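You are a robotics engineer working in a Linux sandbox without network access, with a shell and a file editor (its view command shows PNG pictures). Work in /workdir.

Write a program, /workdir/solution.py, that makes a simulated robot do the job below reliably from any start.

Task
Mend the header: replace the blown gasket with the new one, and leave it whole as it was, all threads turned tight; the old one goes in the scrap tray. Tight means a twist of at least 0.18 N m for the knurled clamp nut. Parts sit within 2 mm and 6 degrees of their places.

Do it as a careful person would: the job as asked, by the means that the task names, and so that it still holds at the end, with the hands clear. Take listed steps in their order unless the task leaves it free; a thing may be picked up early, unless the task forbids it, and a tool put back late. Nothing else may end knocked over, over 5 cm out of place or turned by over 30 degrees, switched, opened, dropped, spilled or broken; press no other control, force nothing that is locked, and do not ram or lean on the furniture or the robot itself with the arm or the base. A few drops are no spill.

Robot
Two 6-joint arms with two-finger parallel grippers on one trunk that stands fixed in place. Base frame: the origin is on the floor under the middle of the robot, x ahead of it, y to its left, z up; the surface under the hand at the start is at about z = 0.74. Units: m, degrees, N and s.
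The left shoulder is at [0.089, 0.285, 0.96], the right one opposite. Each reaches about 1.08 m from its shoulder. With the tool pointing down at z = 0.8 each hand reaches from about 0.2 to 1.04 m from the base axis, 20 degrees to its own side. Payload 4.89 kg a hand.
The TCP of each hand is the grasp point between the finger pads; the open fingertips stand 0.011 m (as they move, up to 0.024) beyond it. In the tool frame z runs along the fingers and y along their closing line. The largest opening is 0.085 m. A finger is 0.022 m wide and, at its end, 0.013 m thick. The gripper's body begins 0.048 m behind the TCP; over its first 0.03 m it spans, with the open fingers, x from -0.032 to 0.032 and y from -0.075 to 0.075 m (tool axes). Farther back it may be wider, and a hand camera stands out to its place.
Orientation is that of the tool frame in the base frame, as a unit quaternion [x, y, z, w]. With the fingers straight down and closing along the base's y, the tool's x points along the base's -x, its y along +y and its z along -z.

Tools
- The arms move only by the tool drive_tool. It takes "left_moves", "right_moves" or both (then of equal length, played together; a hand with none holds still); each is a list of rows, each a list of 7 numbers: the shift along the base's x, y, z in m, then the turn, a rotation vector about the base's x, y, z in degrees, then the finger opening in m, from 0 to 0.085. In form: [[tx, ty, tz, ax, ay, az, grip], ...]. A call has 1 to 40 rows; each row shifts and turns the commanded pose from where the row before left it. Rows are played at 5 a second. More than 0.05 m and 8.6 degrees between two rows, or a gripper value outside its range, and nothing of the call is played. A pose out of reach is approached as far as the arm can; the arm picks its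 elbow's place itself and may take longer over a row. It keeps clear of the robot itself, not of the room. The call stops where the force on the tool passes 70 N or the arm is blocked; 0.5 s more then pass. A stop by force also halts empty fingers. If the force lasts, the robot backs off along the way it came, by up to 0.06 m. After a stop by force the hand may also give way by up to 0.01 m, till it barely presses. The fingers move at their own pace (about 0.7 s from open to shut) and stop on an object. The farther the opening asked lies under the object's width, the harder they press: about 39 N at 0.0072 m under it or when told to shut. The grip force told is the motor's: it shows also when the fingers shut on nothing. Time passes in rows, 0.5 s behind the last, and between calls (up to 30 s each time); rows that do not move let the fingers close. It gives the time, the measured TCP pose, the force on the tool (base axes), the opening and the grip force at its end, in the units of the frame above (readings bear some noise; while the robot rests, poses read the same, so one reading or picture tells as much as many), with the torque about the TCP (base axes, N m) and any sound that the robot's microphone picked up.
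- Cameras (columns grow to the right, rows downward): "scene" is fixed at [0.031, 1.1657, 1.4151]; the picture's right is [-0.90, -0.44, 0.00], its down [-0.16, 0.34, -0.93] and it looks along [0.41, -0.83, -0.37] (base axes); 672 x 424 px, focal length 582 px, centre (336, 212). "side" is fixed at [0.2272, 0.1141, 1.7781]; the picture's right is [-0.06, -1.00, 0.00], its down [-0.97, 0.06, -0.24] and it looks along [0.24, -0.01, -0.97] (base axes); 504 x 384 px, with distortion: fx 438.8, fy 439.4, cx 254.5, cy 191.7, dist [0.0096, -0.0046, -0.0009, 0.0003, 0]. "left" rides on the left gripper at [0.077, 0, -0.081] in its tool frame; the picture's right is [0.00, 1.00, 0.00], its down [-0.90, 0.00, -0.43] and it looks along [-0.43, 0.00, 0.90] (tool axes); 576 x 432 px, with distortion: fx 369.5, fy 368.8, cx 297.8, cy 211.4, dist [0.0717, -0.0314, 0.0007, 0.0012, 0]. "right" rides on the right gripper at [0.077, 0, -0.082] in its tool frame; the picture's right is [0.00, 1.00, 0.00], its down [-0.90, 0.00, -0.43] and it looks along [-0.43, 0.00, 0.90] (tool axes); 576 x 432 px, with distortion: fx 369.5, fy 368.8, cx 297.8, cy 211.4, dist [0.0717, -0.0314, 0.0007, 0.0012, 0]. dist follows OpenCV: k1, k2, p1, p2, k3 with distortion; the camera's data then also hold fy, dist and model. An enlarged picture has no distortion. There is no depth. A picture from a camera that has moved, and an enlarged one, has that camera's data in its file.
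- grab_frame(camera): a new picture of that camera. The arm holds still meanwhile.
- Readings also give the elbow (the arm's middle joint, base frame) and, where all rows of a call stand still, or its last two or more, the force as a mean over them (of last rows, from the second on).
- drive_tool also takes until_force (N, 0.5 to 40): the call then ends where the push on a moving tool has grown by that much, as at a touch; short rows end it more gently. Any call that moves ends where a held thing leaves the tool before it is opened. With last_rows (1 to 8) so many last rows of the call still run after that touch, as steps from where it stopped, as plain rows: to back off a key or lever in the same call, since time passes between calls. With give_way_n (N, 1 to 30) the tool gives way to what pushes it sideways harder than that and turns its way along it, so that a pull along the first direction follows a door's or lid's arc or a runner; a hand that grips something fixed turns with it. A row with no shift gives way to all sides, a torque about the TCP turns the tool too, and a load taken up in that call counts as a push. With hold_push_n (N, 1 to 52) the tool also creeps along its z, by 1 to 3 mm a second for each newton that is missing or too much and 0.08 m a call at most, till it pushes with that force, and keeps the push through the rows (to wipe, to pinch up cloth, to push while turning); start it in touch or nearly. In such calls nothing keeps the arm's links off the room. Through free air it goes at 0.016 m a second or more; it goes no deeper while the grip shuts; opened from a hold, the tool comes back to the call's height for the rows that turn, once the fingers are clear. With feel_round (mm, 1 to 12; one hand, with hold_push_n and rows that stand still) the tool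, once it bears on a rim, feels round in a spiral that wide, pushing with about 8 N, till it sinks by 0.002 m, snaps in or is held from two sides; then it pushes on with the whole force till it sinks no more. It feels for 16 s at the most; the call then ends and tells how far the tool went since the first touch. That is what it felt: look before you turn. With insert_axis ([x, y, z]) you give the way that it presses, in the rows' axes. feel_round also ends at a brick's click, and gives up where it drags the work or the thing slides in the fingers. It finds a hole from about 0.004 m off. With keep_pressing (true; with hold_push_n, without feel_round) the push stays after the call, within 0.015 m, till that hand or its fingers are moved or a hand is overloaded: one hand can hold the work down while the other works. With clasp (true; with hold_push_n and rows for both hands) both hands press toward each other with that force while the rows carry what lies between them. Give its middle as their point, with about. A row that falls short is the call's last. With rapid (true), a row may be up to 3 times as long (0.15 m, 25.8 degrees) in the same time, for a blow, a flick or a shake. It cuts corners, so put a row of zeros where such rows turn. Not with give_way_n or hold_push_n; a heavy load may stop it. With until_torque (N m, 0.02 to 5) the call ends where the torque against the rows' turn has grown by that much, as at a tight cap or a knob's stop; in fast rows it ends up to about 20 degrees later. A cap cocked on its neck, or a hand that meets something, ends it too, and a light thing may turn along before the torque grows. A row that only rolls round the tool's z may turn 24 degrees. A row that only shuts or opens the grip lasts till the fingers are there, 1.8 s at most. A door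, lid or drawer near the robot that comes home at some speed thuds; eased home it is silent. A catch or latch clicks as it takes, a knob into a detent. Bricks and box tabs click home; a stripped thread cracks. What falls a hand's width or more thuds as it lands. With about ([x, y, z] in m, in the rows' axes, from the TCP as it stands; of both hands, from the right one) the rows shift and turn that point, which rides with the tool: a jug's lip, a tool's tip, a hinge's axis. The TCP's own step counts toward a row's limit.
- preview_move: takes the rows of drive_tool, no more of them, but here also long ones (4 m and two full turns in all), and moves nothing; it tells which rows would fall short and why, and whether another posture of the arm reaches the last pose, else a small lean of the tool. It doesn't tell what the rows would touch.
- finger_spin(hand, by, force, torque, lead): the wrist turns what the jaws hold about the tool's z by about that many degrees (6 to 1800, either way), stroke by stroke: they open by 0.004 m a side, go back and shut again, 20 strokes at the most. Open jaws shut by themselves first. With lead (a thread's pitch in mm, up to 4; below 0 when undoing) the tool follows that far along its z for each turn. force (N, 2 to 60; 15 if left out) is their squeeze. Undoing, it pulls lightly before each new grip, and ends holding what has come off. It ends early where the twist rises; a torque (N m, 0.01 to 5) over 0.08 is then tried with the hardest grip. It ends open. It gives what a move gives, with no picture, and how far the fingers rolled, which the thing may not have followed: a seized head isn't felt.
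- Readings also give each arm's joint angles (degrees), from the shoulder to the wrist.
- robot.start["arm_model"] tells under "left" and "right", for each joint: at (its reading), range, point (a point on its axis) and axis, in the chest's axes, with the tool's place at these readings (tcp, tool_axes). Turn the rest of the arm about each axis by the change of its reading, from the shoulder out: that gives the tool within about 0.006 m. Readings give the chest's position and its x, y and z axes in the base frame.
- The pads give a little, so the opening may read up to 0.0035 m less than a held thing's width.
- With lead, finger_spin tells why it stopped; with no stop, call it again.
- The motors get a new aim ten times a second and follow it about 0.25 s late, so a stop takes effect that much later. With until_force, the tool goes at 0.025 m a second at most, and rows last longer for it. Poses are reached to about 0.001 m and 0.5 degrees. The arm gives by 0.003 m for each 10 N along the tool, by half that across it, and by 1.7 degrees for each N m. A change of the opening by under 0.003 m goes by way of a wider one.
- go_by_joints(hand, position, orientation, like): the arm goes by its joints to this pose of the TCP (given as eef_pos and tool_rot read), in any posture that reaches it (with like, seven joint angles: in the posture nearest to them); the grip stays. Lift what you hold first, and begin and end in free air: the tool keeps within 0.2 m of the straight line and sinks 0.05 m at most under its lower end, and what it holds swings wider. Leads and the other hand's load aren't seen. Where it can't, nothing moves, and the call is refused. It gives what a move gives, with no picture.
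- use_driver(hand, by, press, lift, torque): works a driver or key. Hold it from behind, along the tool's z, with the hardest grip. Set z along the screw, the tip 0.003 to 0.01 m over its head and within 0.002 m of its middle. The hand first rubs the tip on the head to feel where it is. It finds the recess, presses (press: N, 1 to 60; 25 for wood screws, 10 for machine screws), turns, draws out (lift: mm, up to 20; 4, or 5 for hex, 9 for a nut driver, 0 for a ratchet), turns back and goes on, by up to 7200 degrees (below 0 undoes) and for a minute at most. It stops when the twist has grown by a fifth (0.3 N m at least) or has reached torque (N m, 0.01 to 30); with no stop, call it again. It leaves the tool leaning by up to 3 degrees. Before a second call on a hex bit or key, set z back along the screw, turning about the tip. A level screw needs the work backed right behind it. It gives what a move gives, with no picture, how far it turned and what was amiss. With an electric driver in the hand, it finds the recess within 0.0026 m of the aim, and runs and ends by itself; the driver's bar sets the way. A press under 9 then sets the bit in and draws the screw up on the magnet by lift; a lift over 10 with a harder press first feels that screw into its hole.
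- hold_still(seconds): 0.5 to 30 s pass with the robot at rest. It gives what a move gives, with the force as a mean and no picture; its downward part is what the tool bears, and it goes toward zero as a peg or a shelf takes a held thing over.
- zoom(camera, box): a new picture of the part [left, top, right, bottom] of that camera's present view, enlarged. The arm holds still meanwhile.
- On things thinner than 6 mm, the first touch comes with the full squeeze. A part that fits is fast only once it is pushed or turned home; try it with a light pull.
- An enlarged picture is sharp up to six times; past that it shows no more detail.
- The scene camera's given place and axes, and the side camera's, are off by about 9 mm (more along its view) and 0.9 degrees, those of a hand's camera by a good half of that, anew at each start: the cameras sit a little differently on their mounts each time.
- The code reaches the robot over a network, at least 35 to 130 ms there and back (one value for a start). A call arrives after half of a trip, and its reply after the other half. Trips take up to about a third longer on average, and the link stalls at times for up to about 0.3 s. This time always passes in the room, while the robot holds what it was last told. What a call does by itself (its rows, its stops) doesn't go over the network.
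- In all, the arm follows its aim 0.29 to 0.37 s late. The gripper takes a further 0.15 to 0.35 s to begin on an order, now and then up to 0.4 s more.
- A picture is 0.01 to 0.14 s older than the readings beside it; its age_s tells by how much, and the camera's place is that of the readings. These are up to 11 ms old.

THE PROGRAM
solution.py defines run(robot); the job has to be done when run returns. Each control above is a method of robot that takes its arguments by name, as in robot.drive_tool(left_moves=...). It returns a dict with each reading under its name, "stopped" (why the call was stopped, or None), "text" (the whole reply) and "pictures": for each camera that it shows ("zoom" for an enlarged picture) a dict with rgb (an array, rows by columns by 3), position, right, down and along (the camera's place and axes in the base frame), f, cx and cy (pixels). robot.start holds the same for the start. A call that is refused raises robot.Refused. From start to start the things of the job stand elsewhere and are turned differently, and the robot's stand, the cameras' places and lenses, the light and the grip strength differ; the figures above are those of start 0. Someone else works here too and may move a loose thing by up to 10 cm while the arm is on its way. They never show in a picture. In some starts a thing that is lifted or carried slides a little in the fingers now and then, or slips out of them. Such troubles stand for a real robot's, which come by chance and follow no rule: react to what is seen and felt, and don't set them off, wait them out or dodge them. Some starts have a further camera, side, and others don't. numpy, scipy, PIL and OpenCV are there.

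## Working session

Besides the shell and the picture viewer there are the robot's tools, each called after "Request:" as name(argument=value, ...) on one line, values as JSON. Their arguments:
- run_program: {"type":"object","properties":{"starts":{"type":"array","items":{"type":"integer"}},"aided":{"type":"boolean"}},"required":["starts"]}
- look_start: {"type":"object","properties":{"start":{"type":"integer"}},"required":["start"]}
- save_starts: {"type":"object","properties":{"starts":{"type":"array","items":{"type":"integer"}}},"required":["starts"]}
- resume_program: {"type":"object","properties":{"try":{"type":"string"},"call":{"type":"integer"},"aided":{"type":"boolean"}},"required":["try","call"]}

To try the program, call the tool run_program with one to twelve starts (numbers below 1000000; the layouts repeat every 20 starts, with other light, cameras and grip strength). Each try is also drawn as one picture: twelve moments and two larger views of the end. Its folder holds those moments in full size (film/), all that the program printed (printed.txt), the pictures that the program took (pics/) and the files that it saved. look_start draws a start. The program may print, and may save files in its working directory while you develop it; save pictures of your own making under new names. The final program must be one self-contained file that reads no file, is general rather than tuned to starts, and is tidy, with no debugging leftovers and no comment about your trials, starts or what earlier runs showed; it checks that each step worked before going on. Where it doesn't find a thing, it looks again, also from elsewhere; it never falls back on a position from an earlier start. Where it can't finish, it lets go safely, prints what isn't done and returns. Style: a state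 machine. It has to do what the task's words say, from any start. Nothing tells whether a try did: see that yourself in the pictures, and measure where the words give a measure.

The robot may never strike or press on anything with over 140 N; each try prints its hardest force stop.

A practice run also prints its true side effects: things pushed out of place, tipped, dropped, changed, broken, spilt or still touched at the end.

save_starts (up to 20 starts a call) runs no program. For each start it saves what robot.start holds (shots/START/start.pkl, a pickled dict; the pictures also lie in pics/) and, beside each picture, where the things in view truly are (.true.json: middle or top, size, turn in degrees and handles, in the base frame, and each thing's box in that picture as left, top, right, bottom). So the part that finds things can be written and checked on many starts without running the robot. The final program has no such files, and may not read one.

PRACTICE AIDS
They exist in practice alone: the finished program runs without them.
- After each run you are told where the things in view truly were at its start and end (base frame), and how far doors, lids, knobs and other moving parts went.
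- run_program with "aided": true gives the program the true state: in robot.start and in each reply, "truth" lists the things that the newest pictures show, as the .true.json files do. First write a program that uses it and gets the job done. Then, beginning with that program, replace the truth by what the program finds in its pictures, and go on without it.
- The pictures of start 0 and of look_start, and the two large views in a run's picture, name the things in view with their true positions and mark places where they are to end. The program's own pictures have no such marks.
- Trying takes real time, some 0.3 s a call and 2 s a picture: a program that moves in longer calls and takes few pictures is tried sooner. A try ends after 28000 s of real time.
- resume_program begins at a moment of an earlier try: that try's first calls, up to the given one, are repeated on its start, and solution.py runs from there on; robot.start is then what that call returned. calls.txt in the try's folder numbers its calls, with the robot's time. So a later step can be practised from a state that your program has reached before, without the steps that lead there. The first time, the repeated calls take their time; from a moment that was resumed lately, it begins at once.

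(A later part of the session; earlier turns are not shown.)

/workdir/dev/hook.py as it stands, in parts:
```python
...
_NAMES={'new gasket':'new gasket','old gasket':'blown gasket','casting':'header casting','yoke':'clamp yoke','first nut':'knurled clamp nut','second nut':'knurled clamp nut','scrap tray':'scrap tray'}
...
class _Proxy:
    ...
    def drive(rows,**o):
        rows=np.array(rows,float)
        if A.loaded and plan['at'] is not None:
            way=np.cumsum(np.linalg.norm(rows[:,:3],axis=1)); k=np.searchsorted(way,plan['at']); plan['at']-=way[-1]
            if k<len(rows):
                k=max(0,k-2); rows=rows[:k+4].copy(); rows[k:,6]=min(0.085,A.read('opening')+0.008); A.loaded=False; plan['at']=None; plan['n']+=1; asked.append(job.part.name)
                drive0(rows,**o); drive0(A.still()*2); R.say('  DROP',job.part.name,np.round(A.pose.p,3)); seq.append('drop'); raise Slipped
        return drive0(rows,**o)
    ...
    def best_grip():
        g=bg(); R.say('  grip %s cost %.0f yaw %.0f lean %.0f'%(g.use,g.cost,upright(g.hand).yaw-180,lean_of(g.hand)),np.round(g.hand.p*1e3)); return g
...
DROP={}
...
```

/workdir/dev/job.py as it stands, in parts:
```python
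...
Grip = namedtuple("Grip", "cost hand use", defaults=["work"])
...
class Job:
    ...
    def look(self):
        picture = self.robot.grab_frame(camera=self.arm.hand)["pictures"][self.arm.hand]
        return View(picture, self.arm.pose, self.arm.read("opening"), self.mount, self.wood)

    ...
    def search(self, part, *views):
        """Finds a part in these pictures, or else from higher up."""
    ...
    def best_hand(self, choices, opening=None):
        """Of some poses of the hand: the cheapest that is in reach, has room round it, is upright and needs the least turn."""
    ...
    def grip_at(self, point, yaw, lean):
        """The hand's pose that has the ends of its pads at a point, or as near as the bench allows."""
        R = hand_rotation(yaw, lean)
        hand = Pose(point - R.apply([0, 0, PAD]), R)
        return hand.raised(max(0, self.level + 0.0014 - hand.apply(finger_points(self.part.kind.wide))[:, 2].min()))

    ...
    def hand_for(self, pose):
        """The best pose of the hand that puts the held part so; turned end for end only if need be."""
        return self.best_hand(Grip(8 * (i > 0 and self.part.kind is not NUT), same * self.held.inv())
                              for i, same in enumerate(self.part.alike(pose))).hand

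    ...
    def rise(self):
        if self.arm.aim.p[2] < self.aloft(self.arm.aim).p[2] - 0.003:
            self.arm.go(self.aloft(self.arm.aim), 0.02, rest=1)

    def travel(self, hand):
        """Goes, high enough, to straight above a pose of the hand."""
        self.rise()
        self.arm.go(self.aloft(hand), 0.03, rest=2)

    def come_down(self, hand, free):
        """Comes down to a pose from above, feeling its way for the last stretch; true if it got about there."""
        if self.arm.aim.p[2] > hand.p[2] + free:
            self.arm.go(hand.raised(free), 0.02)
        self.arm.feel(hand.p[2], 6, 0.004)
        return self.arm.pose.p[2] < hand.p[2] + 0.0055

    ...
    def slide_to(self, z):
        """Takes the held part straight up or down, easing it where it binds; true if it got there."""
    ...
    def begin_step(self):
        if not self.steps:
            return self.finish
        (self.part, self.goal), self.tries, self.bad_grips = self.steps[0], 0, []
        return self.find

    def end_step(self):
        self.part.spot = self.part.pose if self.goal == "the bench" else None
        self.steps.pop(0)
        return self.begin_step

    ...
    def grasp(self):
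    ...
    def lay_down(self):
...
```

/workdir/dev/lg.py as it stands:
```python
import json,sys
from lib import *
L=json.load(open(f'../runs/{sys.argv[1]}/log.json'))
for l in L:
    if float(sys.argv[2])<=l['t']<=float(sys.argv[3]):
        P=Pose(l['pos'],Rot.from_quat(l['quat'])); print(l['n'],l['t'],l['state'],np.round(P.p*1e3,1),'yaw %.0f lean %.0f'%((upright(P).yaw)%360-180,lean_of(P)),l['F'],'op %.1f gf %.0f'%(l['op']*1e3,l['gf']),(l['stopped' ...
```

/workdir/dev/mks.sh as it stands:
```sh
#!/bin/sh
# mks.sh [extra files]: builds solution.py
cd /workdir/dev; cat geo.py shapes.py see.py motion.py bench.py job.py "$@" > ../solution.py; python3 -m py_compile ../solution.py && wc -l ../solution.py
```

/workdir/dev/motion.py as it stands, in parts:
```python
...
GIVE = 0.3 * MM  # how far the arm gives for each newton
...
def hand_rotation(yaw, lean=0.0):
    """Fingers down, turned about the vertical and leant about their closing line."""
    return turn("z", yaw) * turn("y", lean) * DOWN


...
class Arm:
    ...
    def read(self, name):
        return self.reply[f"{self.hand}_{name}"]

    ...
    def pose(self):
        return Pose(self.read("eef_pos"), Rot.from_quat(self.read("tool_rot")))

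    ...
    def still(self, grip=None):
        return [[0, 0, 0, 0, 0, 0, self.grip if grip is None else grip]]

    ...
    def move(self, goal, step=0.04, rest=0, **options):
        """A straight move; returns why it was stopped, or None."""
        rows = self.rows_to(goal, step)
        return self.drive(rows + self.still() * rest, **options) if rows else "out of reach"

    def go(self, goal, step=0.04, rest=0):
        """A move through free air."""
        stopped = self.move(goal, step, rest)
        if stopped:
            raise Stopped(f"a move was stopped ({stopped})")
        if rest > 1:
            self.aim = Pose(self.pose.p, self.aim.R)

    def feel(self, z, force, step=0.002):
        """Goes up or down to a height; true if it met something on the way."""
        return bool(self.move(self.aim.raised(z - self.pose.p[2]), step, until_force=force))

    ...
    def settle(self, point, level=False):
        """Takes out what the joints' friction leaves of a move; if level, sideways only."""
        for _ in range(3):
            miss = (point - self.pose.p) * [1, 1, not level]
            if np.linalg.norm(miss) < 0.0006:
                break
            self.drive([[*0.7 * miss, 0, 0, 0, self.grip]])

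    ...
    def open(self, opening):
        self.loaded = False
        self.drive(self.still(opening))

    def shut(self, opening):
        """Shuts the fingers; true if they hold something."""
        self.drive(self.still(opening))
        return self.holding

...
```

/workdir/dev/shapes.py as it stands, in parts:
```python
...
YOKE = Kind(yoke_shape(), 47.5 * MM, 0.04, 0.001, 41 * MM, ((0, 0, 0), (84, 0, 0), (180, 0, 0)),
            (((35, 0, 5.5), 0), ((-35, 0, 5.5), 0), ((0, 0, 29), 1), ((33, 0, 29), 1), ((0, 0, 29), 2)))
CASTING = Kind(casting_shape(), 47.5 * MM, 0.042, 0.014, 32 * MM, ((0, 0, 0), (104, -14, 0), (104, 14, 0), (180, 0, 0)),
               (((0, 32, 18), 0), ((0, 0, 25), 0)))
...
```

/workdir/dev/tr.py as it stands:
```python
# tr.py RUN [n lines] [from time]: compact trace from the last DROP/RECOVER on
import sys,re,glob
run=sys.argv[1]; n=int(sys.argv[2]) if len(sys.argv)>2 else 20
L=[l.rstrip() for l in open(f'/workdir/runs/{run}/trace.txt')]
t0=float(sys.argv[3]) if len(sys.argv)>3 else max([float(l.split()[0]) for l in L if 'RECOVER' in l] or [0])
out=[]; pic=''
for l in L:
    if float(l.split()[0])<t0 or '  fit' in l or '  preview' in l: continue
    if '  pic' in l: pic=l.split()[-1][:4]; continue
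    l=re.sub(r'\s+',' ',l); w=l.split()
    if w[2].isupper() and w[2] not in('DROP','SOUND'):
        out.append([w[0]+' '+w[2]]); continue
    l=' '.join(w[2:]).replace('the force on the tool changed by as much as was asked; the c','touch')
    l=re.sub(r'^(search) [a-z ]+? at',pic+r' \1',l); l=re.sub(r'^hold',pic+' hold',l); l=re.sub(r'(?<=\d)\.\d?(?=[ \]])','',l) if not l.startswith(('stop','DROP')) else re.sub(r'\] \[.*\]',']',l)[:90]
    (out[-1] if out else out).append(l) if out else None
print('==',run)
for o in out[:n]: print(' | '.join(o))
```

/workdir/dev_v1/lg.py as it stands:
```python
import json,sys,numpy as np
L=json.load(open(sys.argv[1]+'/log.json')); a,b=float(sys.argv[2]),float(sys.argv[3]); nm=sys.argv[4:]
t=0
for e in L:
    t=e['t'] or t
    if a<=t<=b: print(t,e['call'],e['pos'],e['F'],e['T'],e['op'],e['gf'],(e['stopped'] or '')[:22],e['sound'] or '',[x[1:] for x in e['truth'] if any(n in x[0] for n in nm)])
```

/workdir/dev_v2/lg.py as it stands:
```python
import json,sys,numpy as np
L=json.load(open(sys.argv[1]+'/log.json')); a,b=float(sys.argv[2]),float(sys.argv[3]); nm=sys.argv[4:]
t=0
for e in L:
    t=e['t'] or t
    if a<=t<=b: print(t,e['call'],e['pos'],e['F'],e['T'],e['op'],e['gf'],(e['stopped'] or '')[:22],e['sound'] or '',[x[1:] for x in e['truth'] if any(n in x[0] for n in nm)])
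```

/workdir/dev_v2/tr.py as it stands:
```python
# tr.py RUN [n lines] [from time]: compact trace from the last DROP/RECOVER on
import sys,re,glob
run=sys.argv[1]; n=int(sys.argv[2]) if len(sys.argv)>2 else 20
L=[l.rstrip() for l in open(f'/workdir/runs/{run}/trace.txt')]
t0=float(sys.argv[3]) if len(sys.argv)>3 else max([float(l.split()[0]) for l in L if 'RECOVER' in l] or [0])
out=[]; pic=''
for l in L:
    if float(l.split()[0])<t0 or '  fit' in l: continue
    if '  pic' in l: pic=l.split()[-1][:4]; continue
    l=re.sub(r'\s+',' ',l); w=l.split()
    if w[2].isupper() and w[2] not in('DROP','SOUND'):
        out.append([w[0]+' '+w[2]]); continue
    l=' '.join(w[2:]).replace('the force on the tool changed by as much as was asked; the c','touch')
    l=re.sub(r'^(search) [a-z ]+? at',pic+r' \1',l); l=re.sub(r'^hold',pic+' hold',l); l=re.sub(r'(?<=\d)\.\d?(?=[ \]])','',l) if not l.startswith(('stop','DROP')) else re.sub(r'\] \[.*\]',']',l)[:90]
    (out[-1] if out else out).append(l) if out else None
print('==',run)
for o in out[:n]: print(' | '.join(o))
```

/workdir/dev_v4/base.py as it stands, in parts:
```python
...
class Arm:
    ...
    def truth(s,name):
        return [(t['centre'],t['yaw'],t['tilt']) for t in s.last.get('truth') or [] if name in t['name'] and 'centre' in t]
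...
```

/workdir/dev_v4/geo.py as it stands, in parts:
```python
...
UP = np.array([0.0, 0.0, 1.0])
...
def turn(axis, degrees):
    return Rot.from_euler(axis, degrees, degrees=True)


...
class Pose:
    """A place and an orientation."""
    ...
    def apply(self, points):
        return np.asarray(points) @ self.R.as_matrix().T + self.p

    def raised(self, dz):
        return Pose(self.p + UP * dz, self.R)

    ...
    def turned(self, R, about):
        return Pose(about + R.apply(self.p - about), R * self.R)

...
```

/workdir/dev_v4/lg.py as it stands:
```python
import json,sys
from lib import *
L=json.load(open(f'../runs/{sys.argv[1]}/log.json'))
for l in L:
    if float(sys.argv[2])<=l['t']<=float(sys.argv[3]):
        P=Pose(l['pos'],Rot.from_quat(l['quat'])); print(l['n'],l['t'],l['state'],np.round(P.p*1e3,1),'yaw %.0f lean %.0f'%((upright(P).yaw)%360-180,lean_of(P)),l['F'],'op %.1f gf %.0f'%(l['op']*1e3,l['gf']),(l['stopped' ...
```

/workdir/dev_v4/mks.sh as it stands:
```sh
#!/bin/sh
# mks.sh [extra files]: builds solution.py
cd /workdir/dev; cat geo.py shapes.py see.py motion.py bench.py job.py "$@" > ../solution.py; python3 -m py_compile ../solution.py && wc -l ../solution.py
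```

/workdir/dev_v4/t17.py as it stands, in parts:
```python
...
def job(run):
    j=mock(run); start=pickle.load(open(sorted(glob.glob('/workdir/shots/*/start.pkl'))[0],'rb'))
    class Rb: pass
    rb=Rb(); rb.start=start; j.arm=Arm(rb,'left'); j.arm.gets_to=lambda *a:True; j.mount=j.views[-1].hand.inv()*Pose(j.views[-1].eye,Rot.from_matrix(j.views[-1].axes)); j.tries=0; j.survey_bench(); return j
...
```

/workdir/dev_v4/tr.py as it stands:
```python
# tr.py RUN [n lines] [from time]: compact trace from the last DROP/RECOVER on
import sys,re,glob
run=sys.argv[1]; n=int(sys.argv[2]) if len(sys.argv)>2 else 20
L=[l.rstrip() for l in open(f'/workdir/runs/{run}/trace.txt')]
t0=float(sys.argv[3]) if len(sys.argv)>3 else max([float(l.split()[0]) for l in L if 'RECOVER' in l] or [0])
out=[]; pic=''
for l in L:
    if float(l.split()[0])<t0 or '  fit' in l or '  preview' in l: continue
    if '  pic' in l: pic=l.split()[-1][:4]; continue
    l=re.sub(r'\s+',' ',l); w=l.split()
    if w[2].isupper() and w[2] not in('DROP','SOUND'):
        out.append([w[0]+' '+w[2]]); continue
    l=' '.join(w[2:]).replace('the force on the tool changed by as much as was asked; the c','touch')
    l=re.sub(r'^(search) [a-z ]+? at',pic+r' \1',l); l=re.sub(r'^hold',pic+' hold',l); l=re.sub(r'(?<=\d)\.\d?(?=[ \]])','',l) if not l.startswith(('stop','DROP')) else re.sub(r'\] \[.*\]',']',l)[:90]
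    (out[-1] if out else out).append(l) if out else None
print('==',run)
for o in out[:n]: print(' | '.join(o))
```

```bash
cd /workdir/dev; rm resume.py; python3 mkres.py 029_start53 121 | cut -c1-60; python3 mkres.py 029_start52 183 | cut -c1-60; cat > x3.py <<'E'
def EXPERIMENT(job,R):
    part,arm=job.part,job.arm
    def T():
        t=R.truth[_NAMES[part.name]][0]; return '%s y%s t%s'%(np.round(np.array(t['centre'])*1e3).astype(int),t['yaw'],t['tilt'])
    def until(st,stop):
        names=[]
        while not stop(st):
            try: st=st()
            except Slipped: st=job.recover
        return st
    if part.kind is YOKE:
        for k in range(4):
            job.tries=0; job.bad_grips=[]; job.goal='the bench'
            until(job.find,lambda st: st==job.end_step)
            away=part.pose.R.apply([0,1,0]); away*=np.sign(away@(np.array([0.33,0.075,0])-part.pose.p*[1,1,0]))
            h=job.best_hand([Grip(0,Pose(part.pose.p+UP*0.05-away*0.03,hand_rotation(part.pose.yaw+a))) for a in (90,270)],0).hand
            arm.open(0); job.travel(h); job.come_down(h,0.04); arm.move(Pose(arm.aim.p+away*0.024,h.R),0.002,until_force=10); job.rise(); t0=R.t
            print('pushed',T(),end=' '); job.goal='the header'; job.tries=0
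            until(job.find,lambda st: st==job.end_step)
            print('->',T(),'tries',job.tries,'%.0f s'%(R.t-t0),flush=True)
        return None
    until(job.find,lambda st: st==job.scrap); job.goal='the bench'; job.lay_down()
    for push,tight,lean,x in [(0,.041,0,0),(6,.036,0,0),(6,.041,0,0),(12,.036,0,0),(12,.041,0,0),(20,.036,0,0),(3,.040,0,0),(6,.036,10,0),(6,.025,0,.02),(-3,.036,0,0),(-6,.036,0,0),(-10,.036,0,0)]:
        job.bad_grips=[]; arm.grip=part.kind.wide; job.travel(job.best_grip().hand); job.search(part,job.look())
        h=job.best_hand([Grip(0,job.grip_at(part.pose.apply([x,0,0]),part.pose.yaw+a,lean)) for a in (0,180)]).hand
        job.travel(h); job.come_down(h,0.04); arm.settle(h.p,level=True); arm.feel(h.p[2]-0.006,3,0.001); z=arm.pose.p[2]
        if push>0: arm.drive(arm.still()*3+arm.still(tight)*6,hold_push_n=push); arm.aim=arm.pose
        else:
            if push<0: arm.go(arm.aim.raised(push*GIVE))
            arm.shut(tight)
        a='z %.1f -> %.1f F %s op %.1f gf %.0f'%(z*1e3,arm.pose.p[2]*1e3,arm.read('wrist_force')[2],arm.read('opening')*1e3,arm.read('grasp_force'))
        z=arm.aim; arm.go(z.raised(0.02),0.004,rest=2); print(push,tight,lean,x,a,'| op %.1f gf %.0f'%(arm.read('opening')*1e3,arm.read('grasp_force')),T(),flush=True)
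        arm.feel(z.p[2]+0.002,4,0.002); arm.open(part.kind.wide); job.rise()
E
./mks.sh hook.py resume.py x3.py
```

```text
('yoke', 'the bench') [('first nut', array([327.,   4., 739.
('old gasket', 'the tray') [('first nut', array([868.,   7.,
1805 ../solution.py
```

Request:
resume_program(try="029_start53", call=121, aided=true)

```text
start 53: the program ran to its end; ended at 718 s after 294 calls; force stops 0; side effects: none; picture: runs/033_start53/film.png
truly, at the start (base frame, m): new gasket middle [0.465, -0.073, 0.759], turned -74.0 degrees; header casting middle [0.456, 0.075, 0.788], turned -90.0 degrees; clamp yoke middle [0.427, 0.075, 0.798], turned -90.0 degrees; knurled clamp nut middle [0.427, 0.11, 0.823], turned -90.0 degrees; knurled clamp nut middle [0.427, 0.04, 0.823], turned -90.0 degrees; blown gasket middle [0.427, 0.075, 0.771], turned -90.0 degrees; scrap tray top [0.326, -0.123, 0.744], turned -86.0 degrees; wet header leaflet middle [0.633, 0.005, 0.873], turned -89.0 degrees; whistle leaflet middle [0.631, -0.435, 0.873], turned -90.0 degrees; gasket rest middle [0.465, -0.073, 0.749], turned -74.0 degrees; whistle lever middle [0.333, -0.309, 0.764], turned -90.0 degrees; scrap tray middle [0.326, -0.123, 0.751], turned -86.0 degrees
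truly, at the end (base frame, m): new gasket middle [0.465, -0.073, 0.759], turned -74.0 degrees; header casting middle [0.456, 0.075, 0.788], turned -90.0 degrees; clamp yoke middle [0.427, 0.075, 0.798], turned -90.0 degrees; knurled clamp nut middle [0.286, 0.145, 0.748], turned 71.0 degrees; knurled clamp nut middle [0.326, 0.004, 0.748], turned 70.0 degrees; blown gasket middle [0.427, 0.075, 0.771], turned -90.0 degrees; scrap tray top [0.326, -0.123, 0.744], turned -86.0 degrees; gasket rest middle [0.465, -0.073, 0.749], turned -74.0 degrees; wet header leaflet middle [0.633, 0.005, 0.873], turned -89.0 degrees; scrap tray middle [0.326, -0.123, 0.751], turned -86.0 degrees; whistle leaflet middle [0.631, -0.435, 0.873], turned -90.0 degrees; whistle bell middle [0.333, -0.535, 0.773], turned -90.0 degrees; spacer sleeve middle [0.333, -0.47, 0.771], turned -90.0 degrees; acorn nut middle [0.339, -0.413, 0.763], turned -90.0 degrees; whistle parts board middle [0.299, -0.435, 0.753], turned -90.0 degrees; valve spring middle [0.263, -0.26, 0.759], turned -90.0 degrees
pushed [ 432 -196  757] y-90.0 t0 -> [426  75 798] y-90.0 t0 tries 3 51 s
pushed [ 458 -162  757] y-46.0 t0 -> [427  75 798] y-90.0 t0 tries 3 42 s
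pushed [ 460 -162  757] y-45.0 t0 -> [427  75 798] y-89.0 t0 tries 3 48 s
pushed [ 460 -162  757] y-45.0 t0 -> [427  75 798] y-90.0 t0 tries 3 49 s
t 718 previews 72 {'find': 20, 'drop': 0, 'recover': 0, 'set_right': 0, 'drag': 0, 'back_off': 0}
```

Request:
resume_program(try="029_start52", call=183, aided=true)

```text
start 52: the program ran to its end; ended at 483 s after 41 calls; force stops 0; side effects: none; picture: runs/034_start52/film.png
truly, at the start (base frame, m): new gasket middle [0.9, -0.069, 0.759], turned -74.0 degrees; header casting middle [0.906, 0.125, 0.788], turned -90.0 degrees; clamp yoke middle [0.877, 0.125, 0.798], turned -90.0 degrees; knurled clamp nut middle [0.877, 0.16, 0.823], turned -90.0 degrees; knurled clamp nut middle [0.877, 0.09, 0.823], turned -90.0 degrees; blown gasket middle [0.877, 0.125, 0.771], turned -90.0 degrees; scrap tray top [0.735, 0.013, 0.744], turned -109.0 degrees; valve spring middle [0.713, -0.21, 0.759], turned -90.0 degrees; steel ball middle [0.713, -0.26, 0.761], turned -90.0 degrees; valve plunger middle [0.713, -0.315, 0.763], turned -90.0 degrees; whistle lever middle [0.783, -0.259, 0.764], turned -90.0 degrees; pivot pin middle [0.71, -0.37, 0.761], turned -90.0 degrees
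truly, at the end (base frame, m): new gasket middle [0.9, -0.069, 0.759], turned -74.0 degrees; header casting middle [0.778, 0.124, 0.758], turned -135.0 degrees; clamp yoke middle [0.808, -0.094, 0.757], turned -135.0 degrees; knurled clamp nut middle [0.736, 0.215, 0.748], turned 72.0 degrees; knurled clamp nut middle [0.868, 0.007, 0.748], turned 40.0 degrees; blown gasket middle [0.758, 0.144, 0.741], turned -135.0 degrees; scrap tray top [0.735, 0.013, 0.744], turned -109.0 degrees; scrap tray middle [0.735, 0.013, 0.751], turned -109.0 degrees; valve spring middle [0.713, -0.21, 0.759], turned -90.0 degrees; gasket rest middle [0.9, -0.069, 0.749], turned -74.0 degrees; steel ball middle [0.713, -0.26, 0.761], turned -90.0 degrees; whistle lever middle [0.783, -0.259, 0.764], turned -90.0 degrees; valve bonnet middle [0.713, -0.435, 0.768], turned -90.0 degrees; copper washer middle [0.713, -0.5, 0.759], turned -90.0 degrees; valve plunger middle [0.713, -0.315, 0.763], turned -90.0 degrees; pivot pin middle [0.71, -0.37, 0.761], turned -90.0 degrees
Stopped: the old gasket is nowhere to be seen. Not done: old gasket to the tray, new gasket to the header, casting to the header, yoke to the header, first nut to the header, second nut to the header.
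t 483 previews 12 {'find': 0, 'drop': 0, 'recover': 0, 'set_right': 0, 'drag': 0, 'back_off': 0}
```

```bash
cd /workdir/dev; grep -m1 "FIND casting" ../runs/029_start52/trace.txt | cut -c1-60; python3 - <<'E'
s=open('x3.py').read()
a=s.index("            away=part"); b=s.index("            print('pushed'")
s=s[:a]+'''            st=job.grasp(); job.slide_to(0.88)
            lying=Pose(job.header.p,turn('z',[0,60,120,30][k]))
            hand=job.hand_for(Pose([0.32,0.075,0.74],lying.R)); job.travel(hand)
            ax=(hand*job.held).R.apply([1,0,0]); ax*=np.sign(np.cross(ax,UP)[0]+0.01)
            hand=hand.raised(0.004).turned(Rot.from_rotvec(ax*30,degrees=True),np.array([0.32,0.075,0.745]))
            job.travel(hand); job.come_down(hand,0.04); part.pose,job.held=arm.pose*job.held,None; arm.open(0.06); job.rise(); t0=R.t
'''+s[b:]
s=s.replace("    if part.kind is YOKE:","    if part.kind is CASTING:\n        until(job.find,lambda st: st==job.end_step); job.end_step(); job.begin_step(); part=job.part\n    if part.kind is YOKE:")
open('x3.py','w').write(s)
E
```

```text
298 #153 FIND casting the bench at [876.8 124.9 771.5] yaw -
```

```bash
cd /workdir/dev; rm resume.py; python3 mkres.py 029_start53 121 | cut -c1-60; python3 mkres.py 029_start52 153 | cut -c1-60; ./mks.sh hook.py resume.py x3.py
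```

```text
('yoke', 'the bench') [('first nut', array([327.,   4., 739.
('casting', 'the bench') [('first nut', array([868.,   7., 7
1810 ../solution.py
```

Request:
resume_program(try="029_start53", call=121, aided=true)

```text
start 53: the program ran to its end; ended at 976 s after 448 calls; force stops 0; side effects: none; picture: runs/035_start53/film.png
truly, at the start (base frame, m): new gasket middle [0.465, -0.073, 0.759], turned -74.0 degrees; header casting middle [0.456, 0.075, 0.788], turned -90.0 degrees; clamp yoke middle [0.427, 0.075, 0.798], turned -90.0 degrees; knurled clamp nut middle [0.427, 0.11, 0.823], turned -90.0 degrees; knurled clamp nut middle [0.427, 0.04, 0.823], turned -90.0 degrees; blown gasket middle [0.427, 0.075, 0.771], turned -90.0 degrees; scrap tray top [0.326, -0.123, 0.744], turned -86.0 degrees; wet header leaflet middle [0.633, 0.005, 0.873], turned -89.0 degrees; whistle leaflet middle [0.631, -0.435, 0.873], turned -90.0 degrees; gasket rest middle [0.465, -0.073, 0.749], turned -74.0 degrees; whistle lever middle [0.333, -0.309, 0.764], turned -90.0 degrees; scrap tray middle [0.326, -0.123, 0.751], turned -86.0 degrees
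truly, at the end (base frame, m): new gasket middle [0.465, -0.073, 0.759], turned -74.0 degrees; header casting middle [0.456, 0.074, 0.788], turned -90.0 degrees; clamp yoke middle [0.427, 0.074, 0.798], turned 90.0 degrees; knurled clamp nut middle [0.286, 0.145, 0.748], turned 71.0 degrees; knurled clamp nut middle [0.327, 0.004, 0.748], turned 70.0 degrees; blown gasket middle [0.426, 0.075, 0.771], turned -90.0 degrees; scrap tray top [0.326, -0.123, 0.744], turned -86.0 degrees; gasket rest middle [0.465, -0.073, 0.749], turned -74.0 degrees; wet header leaflet middle [0.633, 0.005, 0.873], turned -89.0 degrees; scrap tray middle [0.326, -0.123, 0.751], turned -86.0 degrees; whistle leaflet middle [0.631, -0.435, 0.873], turned -90.0 degrees; whistle bell middle [0.333, -0.535, 0.773], turned -90.0 degrees; spacer sleeve middle [0.333, -0.47, 0.771], turned -90.0 degrees; acorn nut middle [0.339, -0.413, 0.763], turned -90.0 degrees; whistle parts board middle [0.299, -0.435, 0.753], turned -90.0 degrees; valve spring middle [0.263, -0.26, 0.759], turned -90.0 degrees
pushed [320  61 751] y-1.0 t83 -> [427  75 798] y89.0 t0 tries 2 63 s
pushed [335  67 751] y59.0 t83 -> [427  75 798] y90.0 t0 tries 4 123 s
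pushed [332  82 751] y121.0 t83 -> [427  75 798] y90.0 t0 tries 7 151 s
pushed [329  60 751] y29.0 t83 -> [427  74 798] y90.0 t0 tries 3 78 s
t 975 previews 144 {'find': 22, 'drop': 0, 'recover': 0, 'set_right': 2, 'drag': 0, 'back_off': 0}
```

Request:
resume_program(try="029_start52", call=153, aided=true)

```text
start 52: the program ran to its end; ended at 937 s after 332 calls; force stops 0; side effects: none; picture: runs/036_start52/film.png
truly, at the start (base frame, m): new gasket middle [0.9, -0.069, 0.759], turned -74.0 degrees; header casting middle [0.906, 0.125, 0.788], turned -90.0 degrees; clamp yoke middle [0.877, 0.125, 0.798], turned -90.0 degrees; knurled clamp nut middle [0.877, 0.16, 0.823], turned -90.0 degrees; knurled clamp nut middle [0.877, 0.09, 0.823], turned -90.0 degrees; blown gasket middle [0.877, 0.125, 0.771], turned -90.0 degrees; scrap tray top [0.735, 0.013, 0.744], turned -109.0 degrees; valve spring middle [0.713, -0.21, 0.759], turned -90.0 degrees; steel ball middle [0.713, -0.26, 0.761], turned -90.0 degrees; valve plunger middle [0.713, -0.315, 0.763], turned -90.0 degrees; whistle lever middle [0.783, -0.259, 0.764], turned -90.0 degrees; pivot pin middle [0.71, -0.37, 0.761], turned -90.0 degrees
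truly, at the end (base frame, m): new gasket middle [0.877, 0.126, 0.771], turned -90.0 degrees; header casting middle [0.907, 0.125, 0.788], turned -90.0 degrees; clamp yoke middle [0.877, 0.125, 0.798], turned -90.0 degrees; knurled clamp nut middle [0.877, 0.16, 0.823], turned 27.0 degrees; knurled clamp nut middle [0.877, 0.09, 0.823], turned 22.0 degrees; blown gasket middle [0.708, -0.114, 0.741], turned -135.0 degrees; scrap tray top [0.735, 0.013, 0.744], turned -109.0 degrees; scrap tray middle [0.735, 0.013, 0.751], turned -109.0 degrees; wet header leaflet middle [1.081, 0.055, 0.873], turned -90.0 degrees; gasket rest middle [0.9, -0.069, 0.749], turned -74.0 degrees; valve spring middle [0.713, -0.21, 0.759], turned -90.0 degrees; valve bonnet middle [0.713, -0.435, 0.768], turned -90.0 degrees; copper washer middle [0.713, -0.5, 0.759], turned -90.0 degrees; whistle lever middle [0.783, -0.259, 0.764], turned -90.0 degrees; pivot pin middle [0.71, -0.37, 0.761], turned -90.0 degrees
The header is mended.
t 937 previews 73 {'find': 15, 'drop': 0, 'recover': 0, 'set_right': 0, 'drag': 0, 'back_off': 1}
```

```bash
cd /workdir/dev; grep -B12 -A2 BACK_OFF ../runs/036_start52/trace.txt | cut -c1-200; t=$(grep BACK_OFF ../runs/036_start52/trace.txt | cut -d' ' -f1); python3 lg.py 036_start52 $((t-16)) $((t+1)) blown | cut -c1-200; python3 tr.py 035_start53 60 0 | grep -A9 -m1 "SET_RIGHT" | cut -c1-200
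```

```text
425 #49   pic p012_laydown_oldgasket
425 #49     fit 0.88 paint 0.95 [ 705.8 -116.7  875.3] tilt 0
425 #49     fit 0.89 paint 0.95 [ 705.8 -116.7  875.3] tilt 0
425 #49   hold True [-0.   0.2 14. ] at [ 705.8 -116.7  875.3] yaw -134.7 tilt 0.5 err [-0.2 -0.7  0.3] 0.3 tilt 1
432 #53   stop [0.7075, -0.1144, 0.7624] [-0.2, 0.0, 1.2] [0.0, 0.0, -0.02] the force on the tool changed by as much as was asked; the c
436 #57   grip work cost 0 yaw -315 lean 0 [ 707. -115.  760.]
437 #59   pic p013_laydown_oldgasket
437 #59     fit 0.89 paint 0.98 [ 707.3 -114.9  739.7] tilt 0
437 #59     fit 0.89 paint 0.98 [ 707.3 -114.9  739.6] tilt 0
437 #59   search old gasket at [ 707.3 -114.9  739.6] yaw -134.8 tilt 0.3 err [-0.7 -0.9 -0.4] 0.2 tilt 0
448 #68   stop [0.7072, -0.115, 0.7599] [0.7, 0.5, 0.9] [0.03, 0.06, -0.02] the force on the tool changed by as much as was asked; the c
450 #70   stop [0.7063, -0.1161, 0.766] [0.1, 0.0, 0.8] [-0.01, 0.02, -0.01] the held thing left the tool; the commanded pose is now the 
450 #70 BACK_OFF old gasket the bench at [ 707.3 -114.9  739.6] yaw -134.8 tilt 0.3 err [-0.7 -0.9 -0.4] 0.2 tilt 0
452 #71 FIND old gasket the bench at [ 707.3 -114.9  739.6] yaw -134.8 tilt 0.3 err [-0.7 -0.9 -0.4] 0.2 tilt 0
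452 #73   grip work cost 0 yaw -315 lean 0 [ 707. -115.  760.]
55 435.8 lay_down [ 708.4 -114.5  890.2] yaw 46 lean 2 [-0.1, -0.6, -0.7] op 56.2 gf 0   [[0.708, -0.114, 0.741], -135.0, 0]
58 437.4 lay_down [ 707.8 -114.   890.9] yaw 46 lean 0 [0.4, -0.1, -0.3] op 56.2 gf 0   [[0.708, -0.114, 0.741], -135.0, 0]
62 439.2 lay_down [ 707.4 -114.8  889.7] yaw 46 lean 0 [0.6, -0.4, 0.0] op 56.2 gf 0   [[0.708, -0.114, 0.741], -135.0, 0]
63 440.9 lay_down [ 706.7 -114.   800.9] yaw 46 lean 0 [0.9, 1.0, 0.0] op 56.2 gf 0   [[0.708, -0.114, 0.741], -135.0, 0]
64 443.8 lay_down [ 706.7 -114.2  759.6] yaw 46 lean 0 [-0.4, -1.0, 2.9] op 56.2 gf 1   [[0.708, -0.114, 0.741], -135.0, 0]
65 444.7 lay_down [ 707.7 -114.4  759.6] yaw 46 lean 0 [-1.9, -0.7, 4.0] op 56.7 gf 2   [[0.708, -0.114, 0.741], -135.0, 0]
66 445.6 lay_down [ 707.7 -114.4  759.6] yaw 46 lean 0 [0.4, -1.6, 3.1] op 56.4 gf 0   [[0.708, -0.114, 0.741], -135.0, 0]
67 446.4 lay_down [ 707.6 -114.5  759.6] yaw 46 lean 0 [1.7, 1.9, 3.4] op 56.4 gf 1   [[0.708, -0.114, 0.741], -135.0, 0]
68 447.7 lay_down [ 707.2 -115.   759.9] yaw 46 lean 0 [0.7, 0.5, 0.9] op 56.4 gf 1 the force on the tool changed by as much  [[0.708, -0.114, 0.741], -135.0, 0]
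69 449.2 lay_down [ 707.2 -116.5  764.3] yaw 46 lean -0 [-0.9, 0.6, 8.2] op 39.3 gf 2   [[0.708, -0.114, 0.741], -135.0, 0]
70 450.5 lay_down [ 706.3 -116.1  766. ] yaw 46 lean -0 [0.1, 0.0, 0.8] op 44.3 gf 0 the held thing left the tool; the comman  [[0.708, -0.114, 0.741], -135.0, 0]
530 SET_RIGHT | stop [0.2826, 0.0641, 0.7656] touch
565 FIND | grip turn cost 37 yaw -91 lean -25 [283 72 766] | p025 search [317 58 748] yaw -180 tilt 83 err [-0 0 -0] 0 tilt 83
572 GRASP | grip turn cost 35 yaw -90 lean -25 [282 70 766]
579 LIFT | p027 hold True [-4 35 23 ] at [317 57 869] yaw -179 tilt 84 err [ 0 -0 -0] 0 tilt 83
586 PUT_ON | p028 hold True [-4 35 22] at [427 77 873] yaw 90 tilt 0 err [ 0 -0 -0] 0 tilt 1 | p029 hold True [-3 35 22] at [427 75 834] yaw 90 tilt 0 err [ 0 0 -0] 0 tilt 1 | p030 hold True [-3 35 22
618 FIND | grip work cost 6 yaw -90 lean 0 [427 75 828] | p031 search [427 74 780] yaw 89 tilt 0 err [-0 -0 -0] -0 tilt 0
622 FIND | grip work cost 6 yaw -90 lean 0 [427 75 828] | p032 search [427 74 782] yaw 89 tilt 1 err [0 0 1] -0 tilt 0
624 GRASP | grip work cost 4 yaw -90 lean 0 [427 75 830]
632 LIFT | p034 hold True [-0 0 50] at [427 74 839] yaw 90 tilt 0 err [-0 -0 -0] -0 tilt 0
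636 LAY_DOWN | p035 hold True [-0 0 50] at [ 437 -166 841] yaw 135 tilt 0 err [-0 -0 -1] 0 tilt 1 | stop [0.4365, -0.1642, 0.7899] touch
```

```bash
cd /workdir/dev; python3 - <<'E'
s=open('x3.py').read()
a=s.index("    for push,tight")
s=s[:a]+'''    for wide,push,tight,lean,x in [(.049,0,.036,0,0),(.049,-3,.036,0,0),(.049,-8,.036,0,0),(.049,6,.036,0,0),(.049,15,.036,0,0),(.049,30,.036,0,0),(.049,-3,.040,0,0),(.049,-15,.040,0,0),(.049,-4,.036,5,0),(.049,-4,.036,25,0),(.042,-4,.025,0,.028),(.049,3,.036,0,0)]:
        job.bad_grips=[]; arm.grip=wide; job.travel(job.best_grip().hand); job.search(part,job.look())
        h=job.best_hand([Grip(0,job.grip_at(part.pose.apply([x,0,0]),part.pose.yaw+a,lean).raised(0.003)) for a in (0,180)]).hand
        job.travel(h); job.come_down(h.raised(0.002),0.04); arm.settle(h.p,level=True); arm.feel(h.p[2]-0.008,3,0.001); z=arm.pose.p[2]; f=arm.read('wrist_force')[2]
        if push>0: arm.drive(arm.still()*3+arm.still(tight)*6,hold_push_n=push); arm.aim=arm.pose
        else:
            if push<0: arm.go(arm.aim.raised(push*GIVE))
            arm.shut(tight)
        a='z %.1f F %s -> %.1f F %s op %.1f gf %.0f'%(z*1e3,f,arm.pose.p[2]*1e3,arm.read('wrist_force')[2],arm.read('opening')*1e3,arm.read('grasp_force'))+' '+T()
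        z=arm.aim; arm.move(z.raised(0.02),0.004,rest=2); print(wide,push,tight,lean,x,a,'| op %.1f gf %.0f'%(arm.read('opening')*1e3,arm.read('grasp_force')),T(),flush=True)
        if arm.holding: arm.feel(z.p[2]+0.002,4,0.002)
        arm.open(part.kind.wide); job.rise()
'''
open('x3.py','w').write(s)
E
./mks.sh hook.py resume.py x3.py
```

```text
1811 ../solution.py
```

Request:
resume_program(try="029_start52", call=153, aided=true)

```text
start 52: the program ran to its end; ended at 688 s after 258 calls; force stops 0; side effects: none; picture: runs/037_start52/film.png
truly, at the start (base frame, m): new gasket middle [0.9, -0.069, 0.759], turned -74.0 degrees; header casting middle [0.906, 0.125, 0.788], turned -90.0 degrees; clamp yoke middle [0.877, 0.125, 0.798], turned -90.0 degrees; knurled clamp nut middle [0.877, 0.16, 0.823], turned -90.0 degrees; knurled clamp nut middle [0.877, 0.09, 0.823], turned -90.0 degrees; blown gasket middle [0.877, 0.125, 0.771], turned -90.0 degrees; scrap tray top [0.735, 0.013, 0.744], turned -109.0 degrees; valve spring middle [0.713, -0.21, 0.759], turned -90.0 degrees; steel ball middle [0.713, -0.26, 0.761], turned -90.0 degrees; valve plunger middle [0.713, -0.315, 0.763], turned -90.0 degrees; whistle lever middle [0.783, -0.259, 0.764], turned -90.0 degrees; pivot pin middle [0.71, -0.37, 0.761], turned -90.0 degrees
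truly, at the end (base frame, m): new gasket middle [0.9, -0.069, 0.759], turned -74.0 degrees; header casting middle [0.778, 0.125, 0.756], turned -135.0 degrees; clamp yoke middle [0.808, -0.094, 0.757], turned -135.0 degrees; knurled clamp nut middle [0.736, 0.215, 0.748], turned 72.0 degrees; knurled clamp nut middle [0.868, 0.007, 0.748], turned 40.0 degrees; blown gasket middle [0.707, -0.115, 0.741], turned -135.0 degrees; scrap tray top [0.735, 0.013, 0.744], turned -109.0 degrees; valve spring middle [0.713, -0.21, 0.759], turned -90.0 degrees; steel ball middle [0.713, -0.26, 0.761], turned -90.0 degrees; scrap tray middle [0.735, 0.013, 0.751], turned -109.0 degrees; whistle lever middle [0.783, -0.259, 0.764], turned -90.0 degrees; valve plunger middle [0.713, -0.315, 0.763], turned -90.0 degrees; gasket rest middle [0.9, -0.069, 0.749], turned -74.0 degrees; pivot pin middle [0.71, -0.37, 0.761], turned -90.0 degrees; acorn nut middle [0.789, -0.363, 0.763], turned -90.0 degrees; whistle parts board middle [0.749, -0.385, 0.753], turned -90.0 degrees
0.049 0 0.036 0 0 z 761.1 F -0.8 -> 764.5 F 7.2 op 36.4 gf 2 [ 707 -113  741] y-135.0 t0 | op 35.7 gf 0 [ 707 -113  741] y-135.0 t0
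0.049 -3 0.036 0 0 z 761.1 F 0.7 -> 764.7 F 9.6 op 36.5 gf 2 [ 707 -113  741] y-135.0 t0 | op 36.2 gf 0 [ 707 -113  741] y-135.0 t0
0.049 -8 0.036 0 0 z 761.0 F 0.0 -> 764.7 F 11.2 op 36.3 gf 3 [ 707 -114  741] y-135.0 t0 | op 35.9 gf 0 [ 707 -114  741] y-135.0 t0
0.049 6 0.036 0 0 z 761.3 F -0.2 -> 764.9 F 8.2 op 35.7 gf 1 [ 708 -114  741] y-135.0 t0 | op 34.7 gf 0 [ 708 -114  741] y-135.0 t0
0.049 15 0.036 0 0 z 761.2 F 1.0 -> 764.7 F 14.2 op 36.3 gf 3 [ 708 -114  741] y-135.0 t0 | op 35.1 gf 0 [ 707 -114  741] y-135.0 t0
0.049 30 0.036 0 0 z 761.3 F 0.2 -> 764.0 F 30.9 op 38.2 gf 6 [ 707 -114  741] y-135.0 t0 | op 35.5 gf 0 [ 707 -114  741] y-135.0 t0
0.049 -3 0.04 0 0 z 761.1 F 0.3 -> 764.2 F 7.8 op 39.7 gf 1 [ 708 -115  741] y-135.0 t0 | op 39.7 gf 0 [ 708 -115  741] y-135.0 t0
0.049 -15 0.04 0 0 z 761.2 F 1.2 -> 763.8 F 14.8 op 40.3 gf 4 [ 709 -116  741] y-135.0 t0 | op 39.2 gf 0 [ 709 -116  741] y-134.0 t0
0.049 -4 0.036 5 0 z 761.9 F 0.7 -> 765.4 F 9.0 op 36.0 gf 2 [ 708 -115  741] y-135.0 t0 | op 35.6 gf 0 [ 708 -115  741] y-135.0 t0
0.049 -4 0.036 25 0 z 763.6 F 0.9 -> 766.9 F 9.4 op 35.9 gf 0 [ 707 -116  741] y-135.0 t0 | op 35.6 gf 0 [ 707 -116  741] y-135.0 t0
0.042 -4 0.025 0 0.028 z 762.3 F 0.3 -> 765.6 F 9.8 op 24.8 gf 1 [ 707 -115  741] y-135.0 t0 | op 24.8 gf 0 [ 707 -115  741] y-135.0 t0
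0.049 3 0.036 0 0 z 761.1 F -0.8 -> 764.7 F 3.7 op 36.1 gf 0 [ 707 -115  741] y-135.0 t0 | op 36.1 gf 0 [ 707 -115  741] y-135.0 t0
t 688 previews 60 {'find': 3, 'drop': 0, 'recover': 0, 'set_right': 0, 'drag': 0, 'back_off': 0}
```

```bash
cd /workdir/dev; python3 - <<'E'
import glob,collections,re
C=collections.Counter(); n=0; hit=0
for f in sorted(glob.glob('../runs/0*/trace.txt')):
    L=open(f).read().split('\n')
    if not any('SURVEY' in l for l in L): continue
    n+=1; last=-9; k=0
    for i,l in enumerate(L):
        if ' DROP ' in l: last=i
        m=re.search(r'RECOVER ([a-z ]+?) the (\w+)',l)
        if m and i-last>3: C[m[1].replace('first ','').replace('second ',''),m[2]]+=1; k=1; print(f.split('/')[2],l.split()[0],m[1],m[2],end='; ')
    hit+=k
print('\n',n,hit,C)
s=open('x3.py').read()
a=s.index("[(.049,0,.036"); b=s.index("]:",a)
s=s[:a]+"[(.049,-2,.043,0,0),(.049,-2,.0425,0,0),(.049,-2,.042,0,0),(.049,-2,.0415,0,0),(.049,-2,.041,0,0),(.049,-8,.0425,0,0),(.049,-8,.0415,0,0),(.049,0,.042,0,0),(.049,-4,.042,20,0),(.049,-4,.0435,0,0)"+s[b:]
s=s.replace("if arm.holding: arm.feel","if R.truth['blown gasket'][0]['centre'][2]>0.745: arm.feel")
open('x3.py','w').write(s)
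E
./mks.sh hook.py resume.py x3.py
```

```text
022_start18 418 casting header; 022_start32 139 first nut bench; 022_start32 298 yoke bench; 022_start32 351 casting bench; 023_start18 147 first nut bench; 023_start28 148 first nut bench; 023_start28 283 second nut bench; 024_start28 282 yoke bench; 024_start30 253 second nut bench; 024_start33 275 yoke bench; 025_start18 421 yoke bench; 025_start36 141 first nut bench; 028_start28 257 second nut bench; 028_start28 618 yoke header; 028_start42 258 second nut bench; 028_start46 524 first nut header; 
 65 12 Counter({('nut', 'bench'): 8, ('yoke', 'bench'): 4, ('casting', 'header'): 1, ('casting', 'bench'): 1, ('yoke', 'header'): 1, ('nut', 'header'): 1})
1811 ../solution.py
```

Request:
resume_program(try="029_start52", call=153, aided=true)

```text
start 52: the program ran to its end; ended at 677 s after 242 calls; force stops 0; side effects: none; picture: runs/038_start52/film.png
truly, at the start (base frame, m): new gasket middle [0.9, -0.069, 0.759], turned -74.0 degrees; header casting middle [0.906, 0.125, 0.788], turned -90.0 degrees; clamp yoke middle [0.877, 0.125, 0.798], turned -90.0 degrees; knurled clamp nut middle [0.877, 0.16, 0.823], turned -90.0 degrees; knurled clamp nut middle [0.877, 0.09, 0.823], turned -90.0 degrees; blown gasket middle [0.877, 0.125, 0.771], turned -90.0 degrees; scrap tray top [0.735, 0.013, 0.744], turned -109.0 degrees; valve spring middle [0.713, -0.21, 0.759], turned -90.0 degrees; steel ball middle [0.713, -0.26, 0.761], turned -90.0 degrees; valve plunger middle [0.713, -0.315, 0.763], turned -90.0 degrees; whistle lever middle [0.783, -0.259, 0.764], turned -90.0 degrees; pivot pin middle [0.71, -0.37, 0.761], turned -90.0 degrees
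truly, at the end (base frame, m): new gasket middle [0.9, -0.069, 0.759], turned -74.0 degrees; header casting middle [0.778, 0.125, 0.756], turned -135.0 degrees; clamp yoke middle [0.808, -0.094, 0.757], turned -135.0 degrees; knurled clamp nut middle [0.736, 0.215, 0.748], turned 72.0 degrees; knurled clamp nut middle [0.868, 0.007, 0.748], turned 40.0 degrees; blown gasket middle [0.692, -0.097, 0.762], turned -136.0 degrees; scrap tray top [0.735, 0.013, 0.744], turned -109.0 degrees; valve spring middle [0.713, -0.21, 0.759], turned -90.0 degrees; scrap tray middle [0.735, 0.013, 0.751], turned -109.0 degrees; steel ball middle [0.713, -0.26, 0.761], turned -90.0 degrees; whistle lever middle [0.783, -0.259, 0.764], turned -90.0 degrees; valve plunger middle [0.713, -0.315, 0.763], turned -90.0 degrees; gasket rest middle [0.9, -0.069, 0.749], turned -74.0 degrees; pivot pin middle [0.71, -0.37, 0.761], turned -90.0 degrees; acorn nut middle [0.789, -0.363, 0.763], turned -90.0 degrees; whistle parts board middle [0.749, -0.385, 0.753], turned -90.0 degrees
0.049 -2 0.043 0 0 z 761.0 F 0.1 -> 761.9 F 3.5 op 43.8 gf 0 [ 707 -115  741] y-135.0 t0 | op 44.1 gf 0 [ 707 -115  741] y-135.0 t0
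0.049 -2 0.0425 0 0 z 760.9 F 1.0 -> 762.1 F 3.0 op 43.1 gf 2 [ 707 -115  741] y-135.0 t0 | op 42.3 gf 0 [ 707 -115  741] y-135.0 t0
0.049 -2 0.042 0 0 z 761.1 F -0.1 -> 763.5 F 4.8 op 41.9 gf 1 [ 707 -115  741] y-135.0 t0 | op 41.8 gf 0 [ 707 -115  741] y-135.0 t0
0.049 -2 0.0415 0 0 z 761.3 F 0.8 -> 763.8 F 6.8 op 41.6 gf 4 [ 706 -114  742] y-135.0 t2 | op 40.9 gf 0 [ 705 -113  741] y-135.0 t0
0.049 -2 0.041 0 0 z 761.2 F 1.2 -> 763.8 F 4.6 op 40.6 gf 0 [ 705 -113  741] y-135.0 t1 | op 40.6 gf 0 [ 704 -113  741] y-135.0 t0
0.049 -8 0.0425 0 0 z 761.2 F 0.7 -> 761.9 F 5.4 op 42.8 gf 1 [691 -97 762] y-136.0 t90 | op 42.8 gf 0 [692 -97 762] y-136.0 t90
0.049 -8 0.0415 0 0 z 772.2 F 0.2 -> 770.3 F 0.4 op 41.5 gf 0 [692 -97 762] y-136.0 t90 | op 41.5 gf 0 [692 -97 762] y-136.0 t90
0.049 0 0.042 0 0 z 773.1 F 0.5 -> 773.2 F -1.0 op 41.6 gf 0 [692 -97 762] y-136.0 t90 | op 41.6 gf 0 [692 -97 762] y-136.0 t90
0.049 -4 0.042 20 0 z 772.6 F -1.0 -> 770.7 F 0.4 op 41.6 gf 0 [692 -97 762] y-136.0 t90 | op 41.6 gf 0 [692 -97 762] y-136.0 t90
0.049 -4 0.0435 0 0 z 772.5 F 1.2 -> 771.6 F -0.3 op 43.6 gf 0 [692 -97 762] y-136.0 t90 | op 43.6 gf 0 [692 -97 762] y-136.0 t90
t 677 previews 56 {'find': 3, 'drop': 0, 'recover': 0, 'set_right': 0, 'drag': 0, 'back_off': 0}
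```

```bash
cd /workdir/dev; python3 tr.py 029_start61 16 | cut -c1-210;  python3 tr.py 029_start51 12 | cut -c1-210
```

```text
== 029_start61
318 RECOVER | askew 0.46 | p024 search [256 -27 771] yaw -87 tilt 112 err [-3 -0 9] -4 tilt 84 | p027 search [424 -32 739] yaw -99 tilt 0 err [ 0 1 -0] -0 tilt 0 | p027 search [ 316 -143 739] yaw -134 tilt 0 er
345 FIND | grip turn cost 52 yaw -177 lean -25 [266 8 790] | askew None | p029 search [257 -27 749] yaw -82 tilt 84 err [-1 -0 -4] 0 tilt 84
388 FIND | grip look cost 1007 yaw -60 lean 0 [278 -25 851] | p030 search [259 -28 749] yaw -81 tilt 84 err [ 0 -0 -3] 1 tilt 84
395 GRASP | grip look cost 1006 yaw -60 lean 0 [280 -25 852]
395 DRAG | stop [0.28, -0.0251, 0.7921] touch
419 FIND | grip turn cost 38 yaw -172 lean -18 [217 -77 766] | askew None | p033 search [235 -35 749] yaw -82 tilt 84 err [-0 -0 -3] 0 tilt 83
441 FIND | grip turn cost 51 yaw -173 lean 0 [245 -69 766] | p034 search [235 -33 752] yaw -82 tilt 84 err [-0 0 -0] 0 tilt 83
451 GRASP | grip turn cost 47 yaw -172 lean 0 [245 -68 769] | stop [0.2459, -0.0693, 0.7845] touch
457 FIND | grip turn cost 53 yaw -172 lean -25 [252 -67 771] | p035 search [236 -34 753] yaw -82 tilt 83 err [ 0 0 -0 ] 0 tilt 83
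462 GRASP | grip turn cost 52 yaw -173 lean -18 [251 -68 773] | stop [0.2508, -0.0673, 0.7824] touch
467 FIND | grip turn cost 60 yaw -173 lean -18 [251 -68 773] | p036 search [235 -34 753 ] yaw -82 tilt 84 err [ 0 0 -0] 0 tilt 83
472 GRASP | grip turn cost 54 yaw -173 lean 0 [246 -68 770] | stop [0.2459, -0.0679, 0.7844] touch
480 FIND | grip turn cost 61 yaw -173 lean -25 [252 -67 772] | p037 search [235 -34 753] yaw -82 tilt 83 err [0 0 0] 0 tilt 83
485 GRASP | grip turn cost 59 yaw -172 lean -18 [251 -67 773]
485 DRAG | stop [0.2564, -0.0315, 0.7922] touch
503 FIND | grip turn cost 36 yaw -172 lean -18 [ 208 -110 769] | askew 0.68 | p039 search [211 -58 761] yaw -77 tilt 108 err [-4 -0 1] 0 tilt 85
== 029_start51
751 RECOVER | askew None | askew 0.7 | p075 search [ 288 -136 770 ] yaw -123 tilt 77 err [ 1 4 11] 0 tilt 80 | p078 search [286 4 739] yaw -105 tilt 0 err [ 0 -0 -0] -0 tilt 0 | p078 search [277 142 740] yaw -4
787 FIND | grip turn cost 42 yaw -214 lean -11 [ 315 -112 797] | askew None | p080 search [ 280 -139 749] yaw -118 tilt 83 err [ -5 2 -11 ] 5 tilt 80
830 FIND | grip look cost 1008 yaw -60 lean 0 [ 299 -149 851] | askew 0.81 | p082 search [ 287 -140 760] yaw -123 tilt 79 err [ 0 -0 1] 0 tilt 80
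854 GRASP | grip turn cost 50 yaw -213 lean 0 [ 273 -173 775]
879 LIFT | p084 hold True [ -4 -34 8] at [ 289 -141 880] yaw -130 tilt 115 err [-1 -3 1] -9 tilt 84
886 SET_RIGHT | stop [0.3335, 0.0858, 0.8032] the held thing left the tool; the commanded pose is now the | p085 hold True [ 0 -34 0] at [317 116 803] yaw -56 tilt 53 err [-2 -2 4] -4 tilt 53 | p086 hold True [
930 SET_RIGHT | stop [0.4049, -0.1707, 0.7713] touch | p087 hold True [ 2 -34 0] at [ 434 -189 772] yaw 152 tilt 54 err [1 2 3] -5 tilt 54 | p088 hold True [ 1 -34 0] at [ 432 -189 886] yaw 147 tilt 113 err [-2
975 SET_RIGHT | stop [0.4042, -0.1707, 0.7954] touch
```

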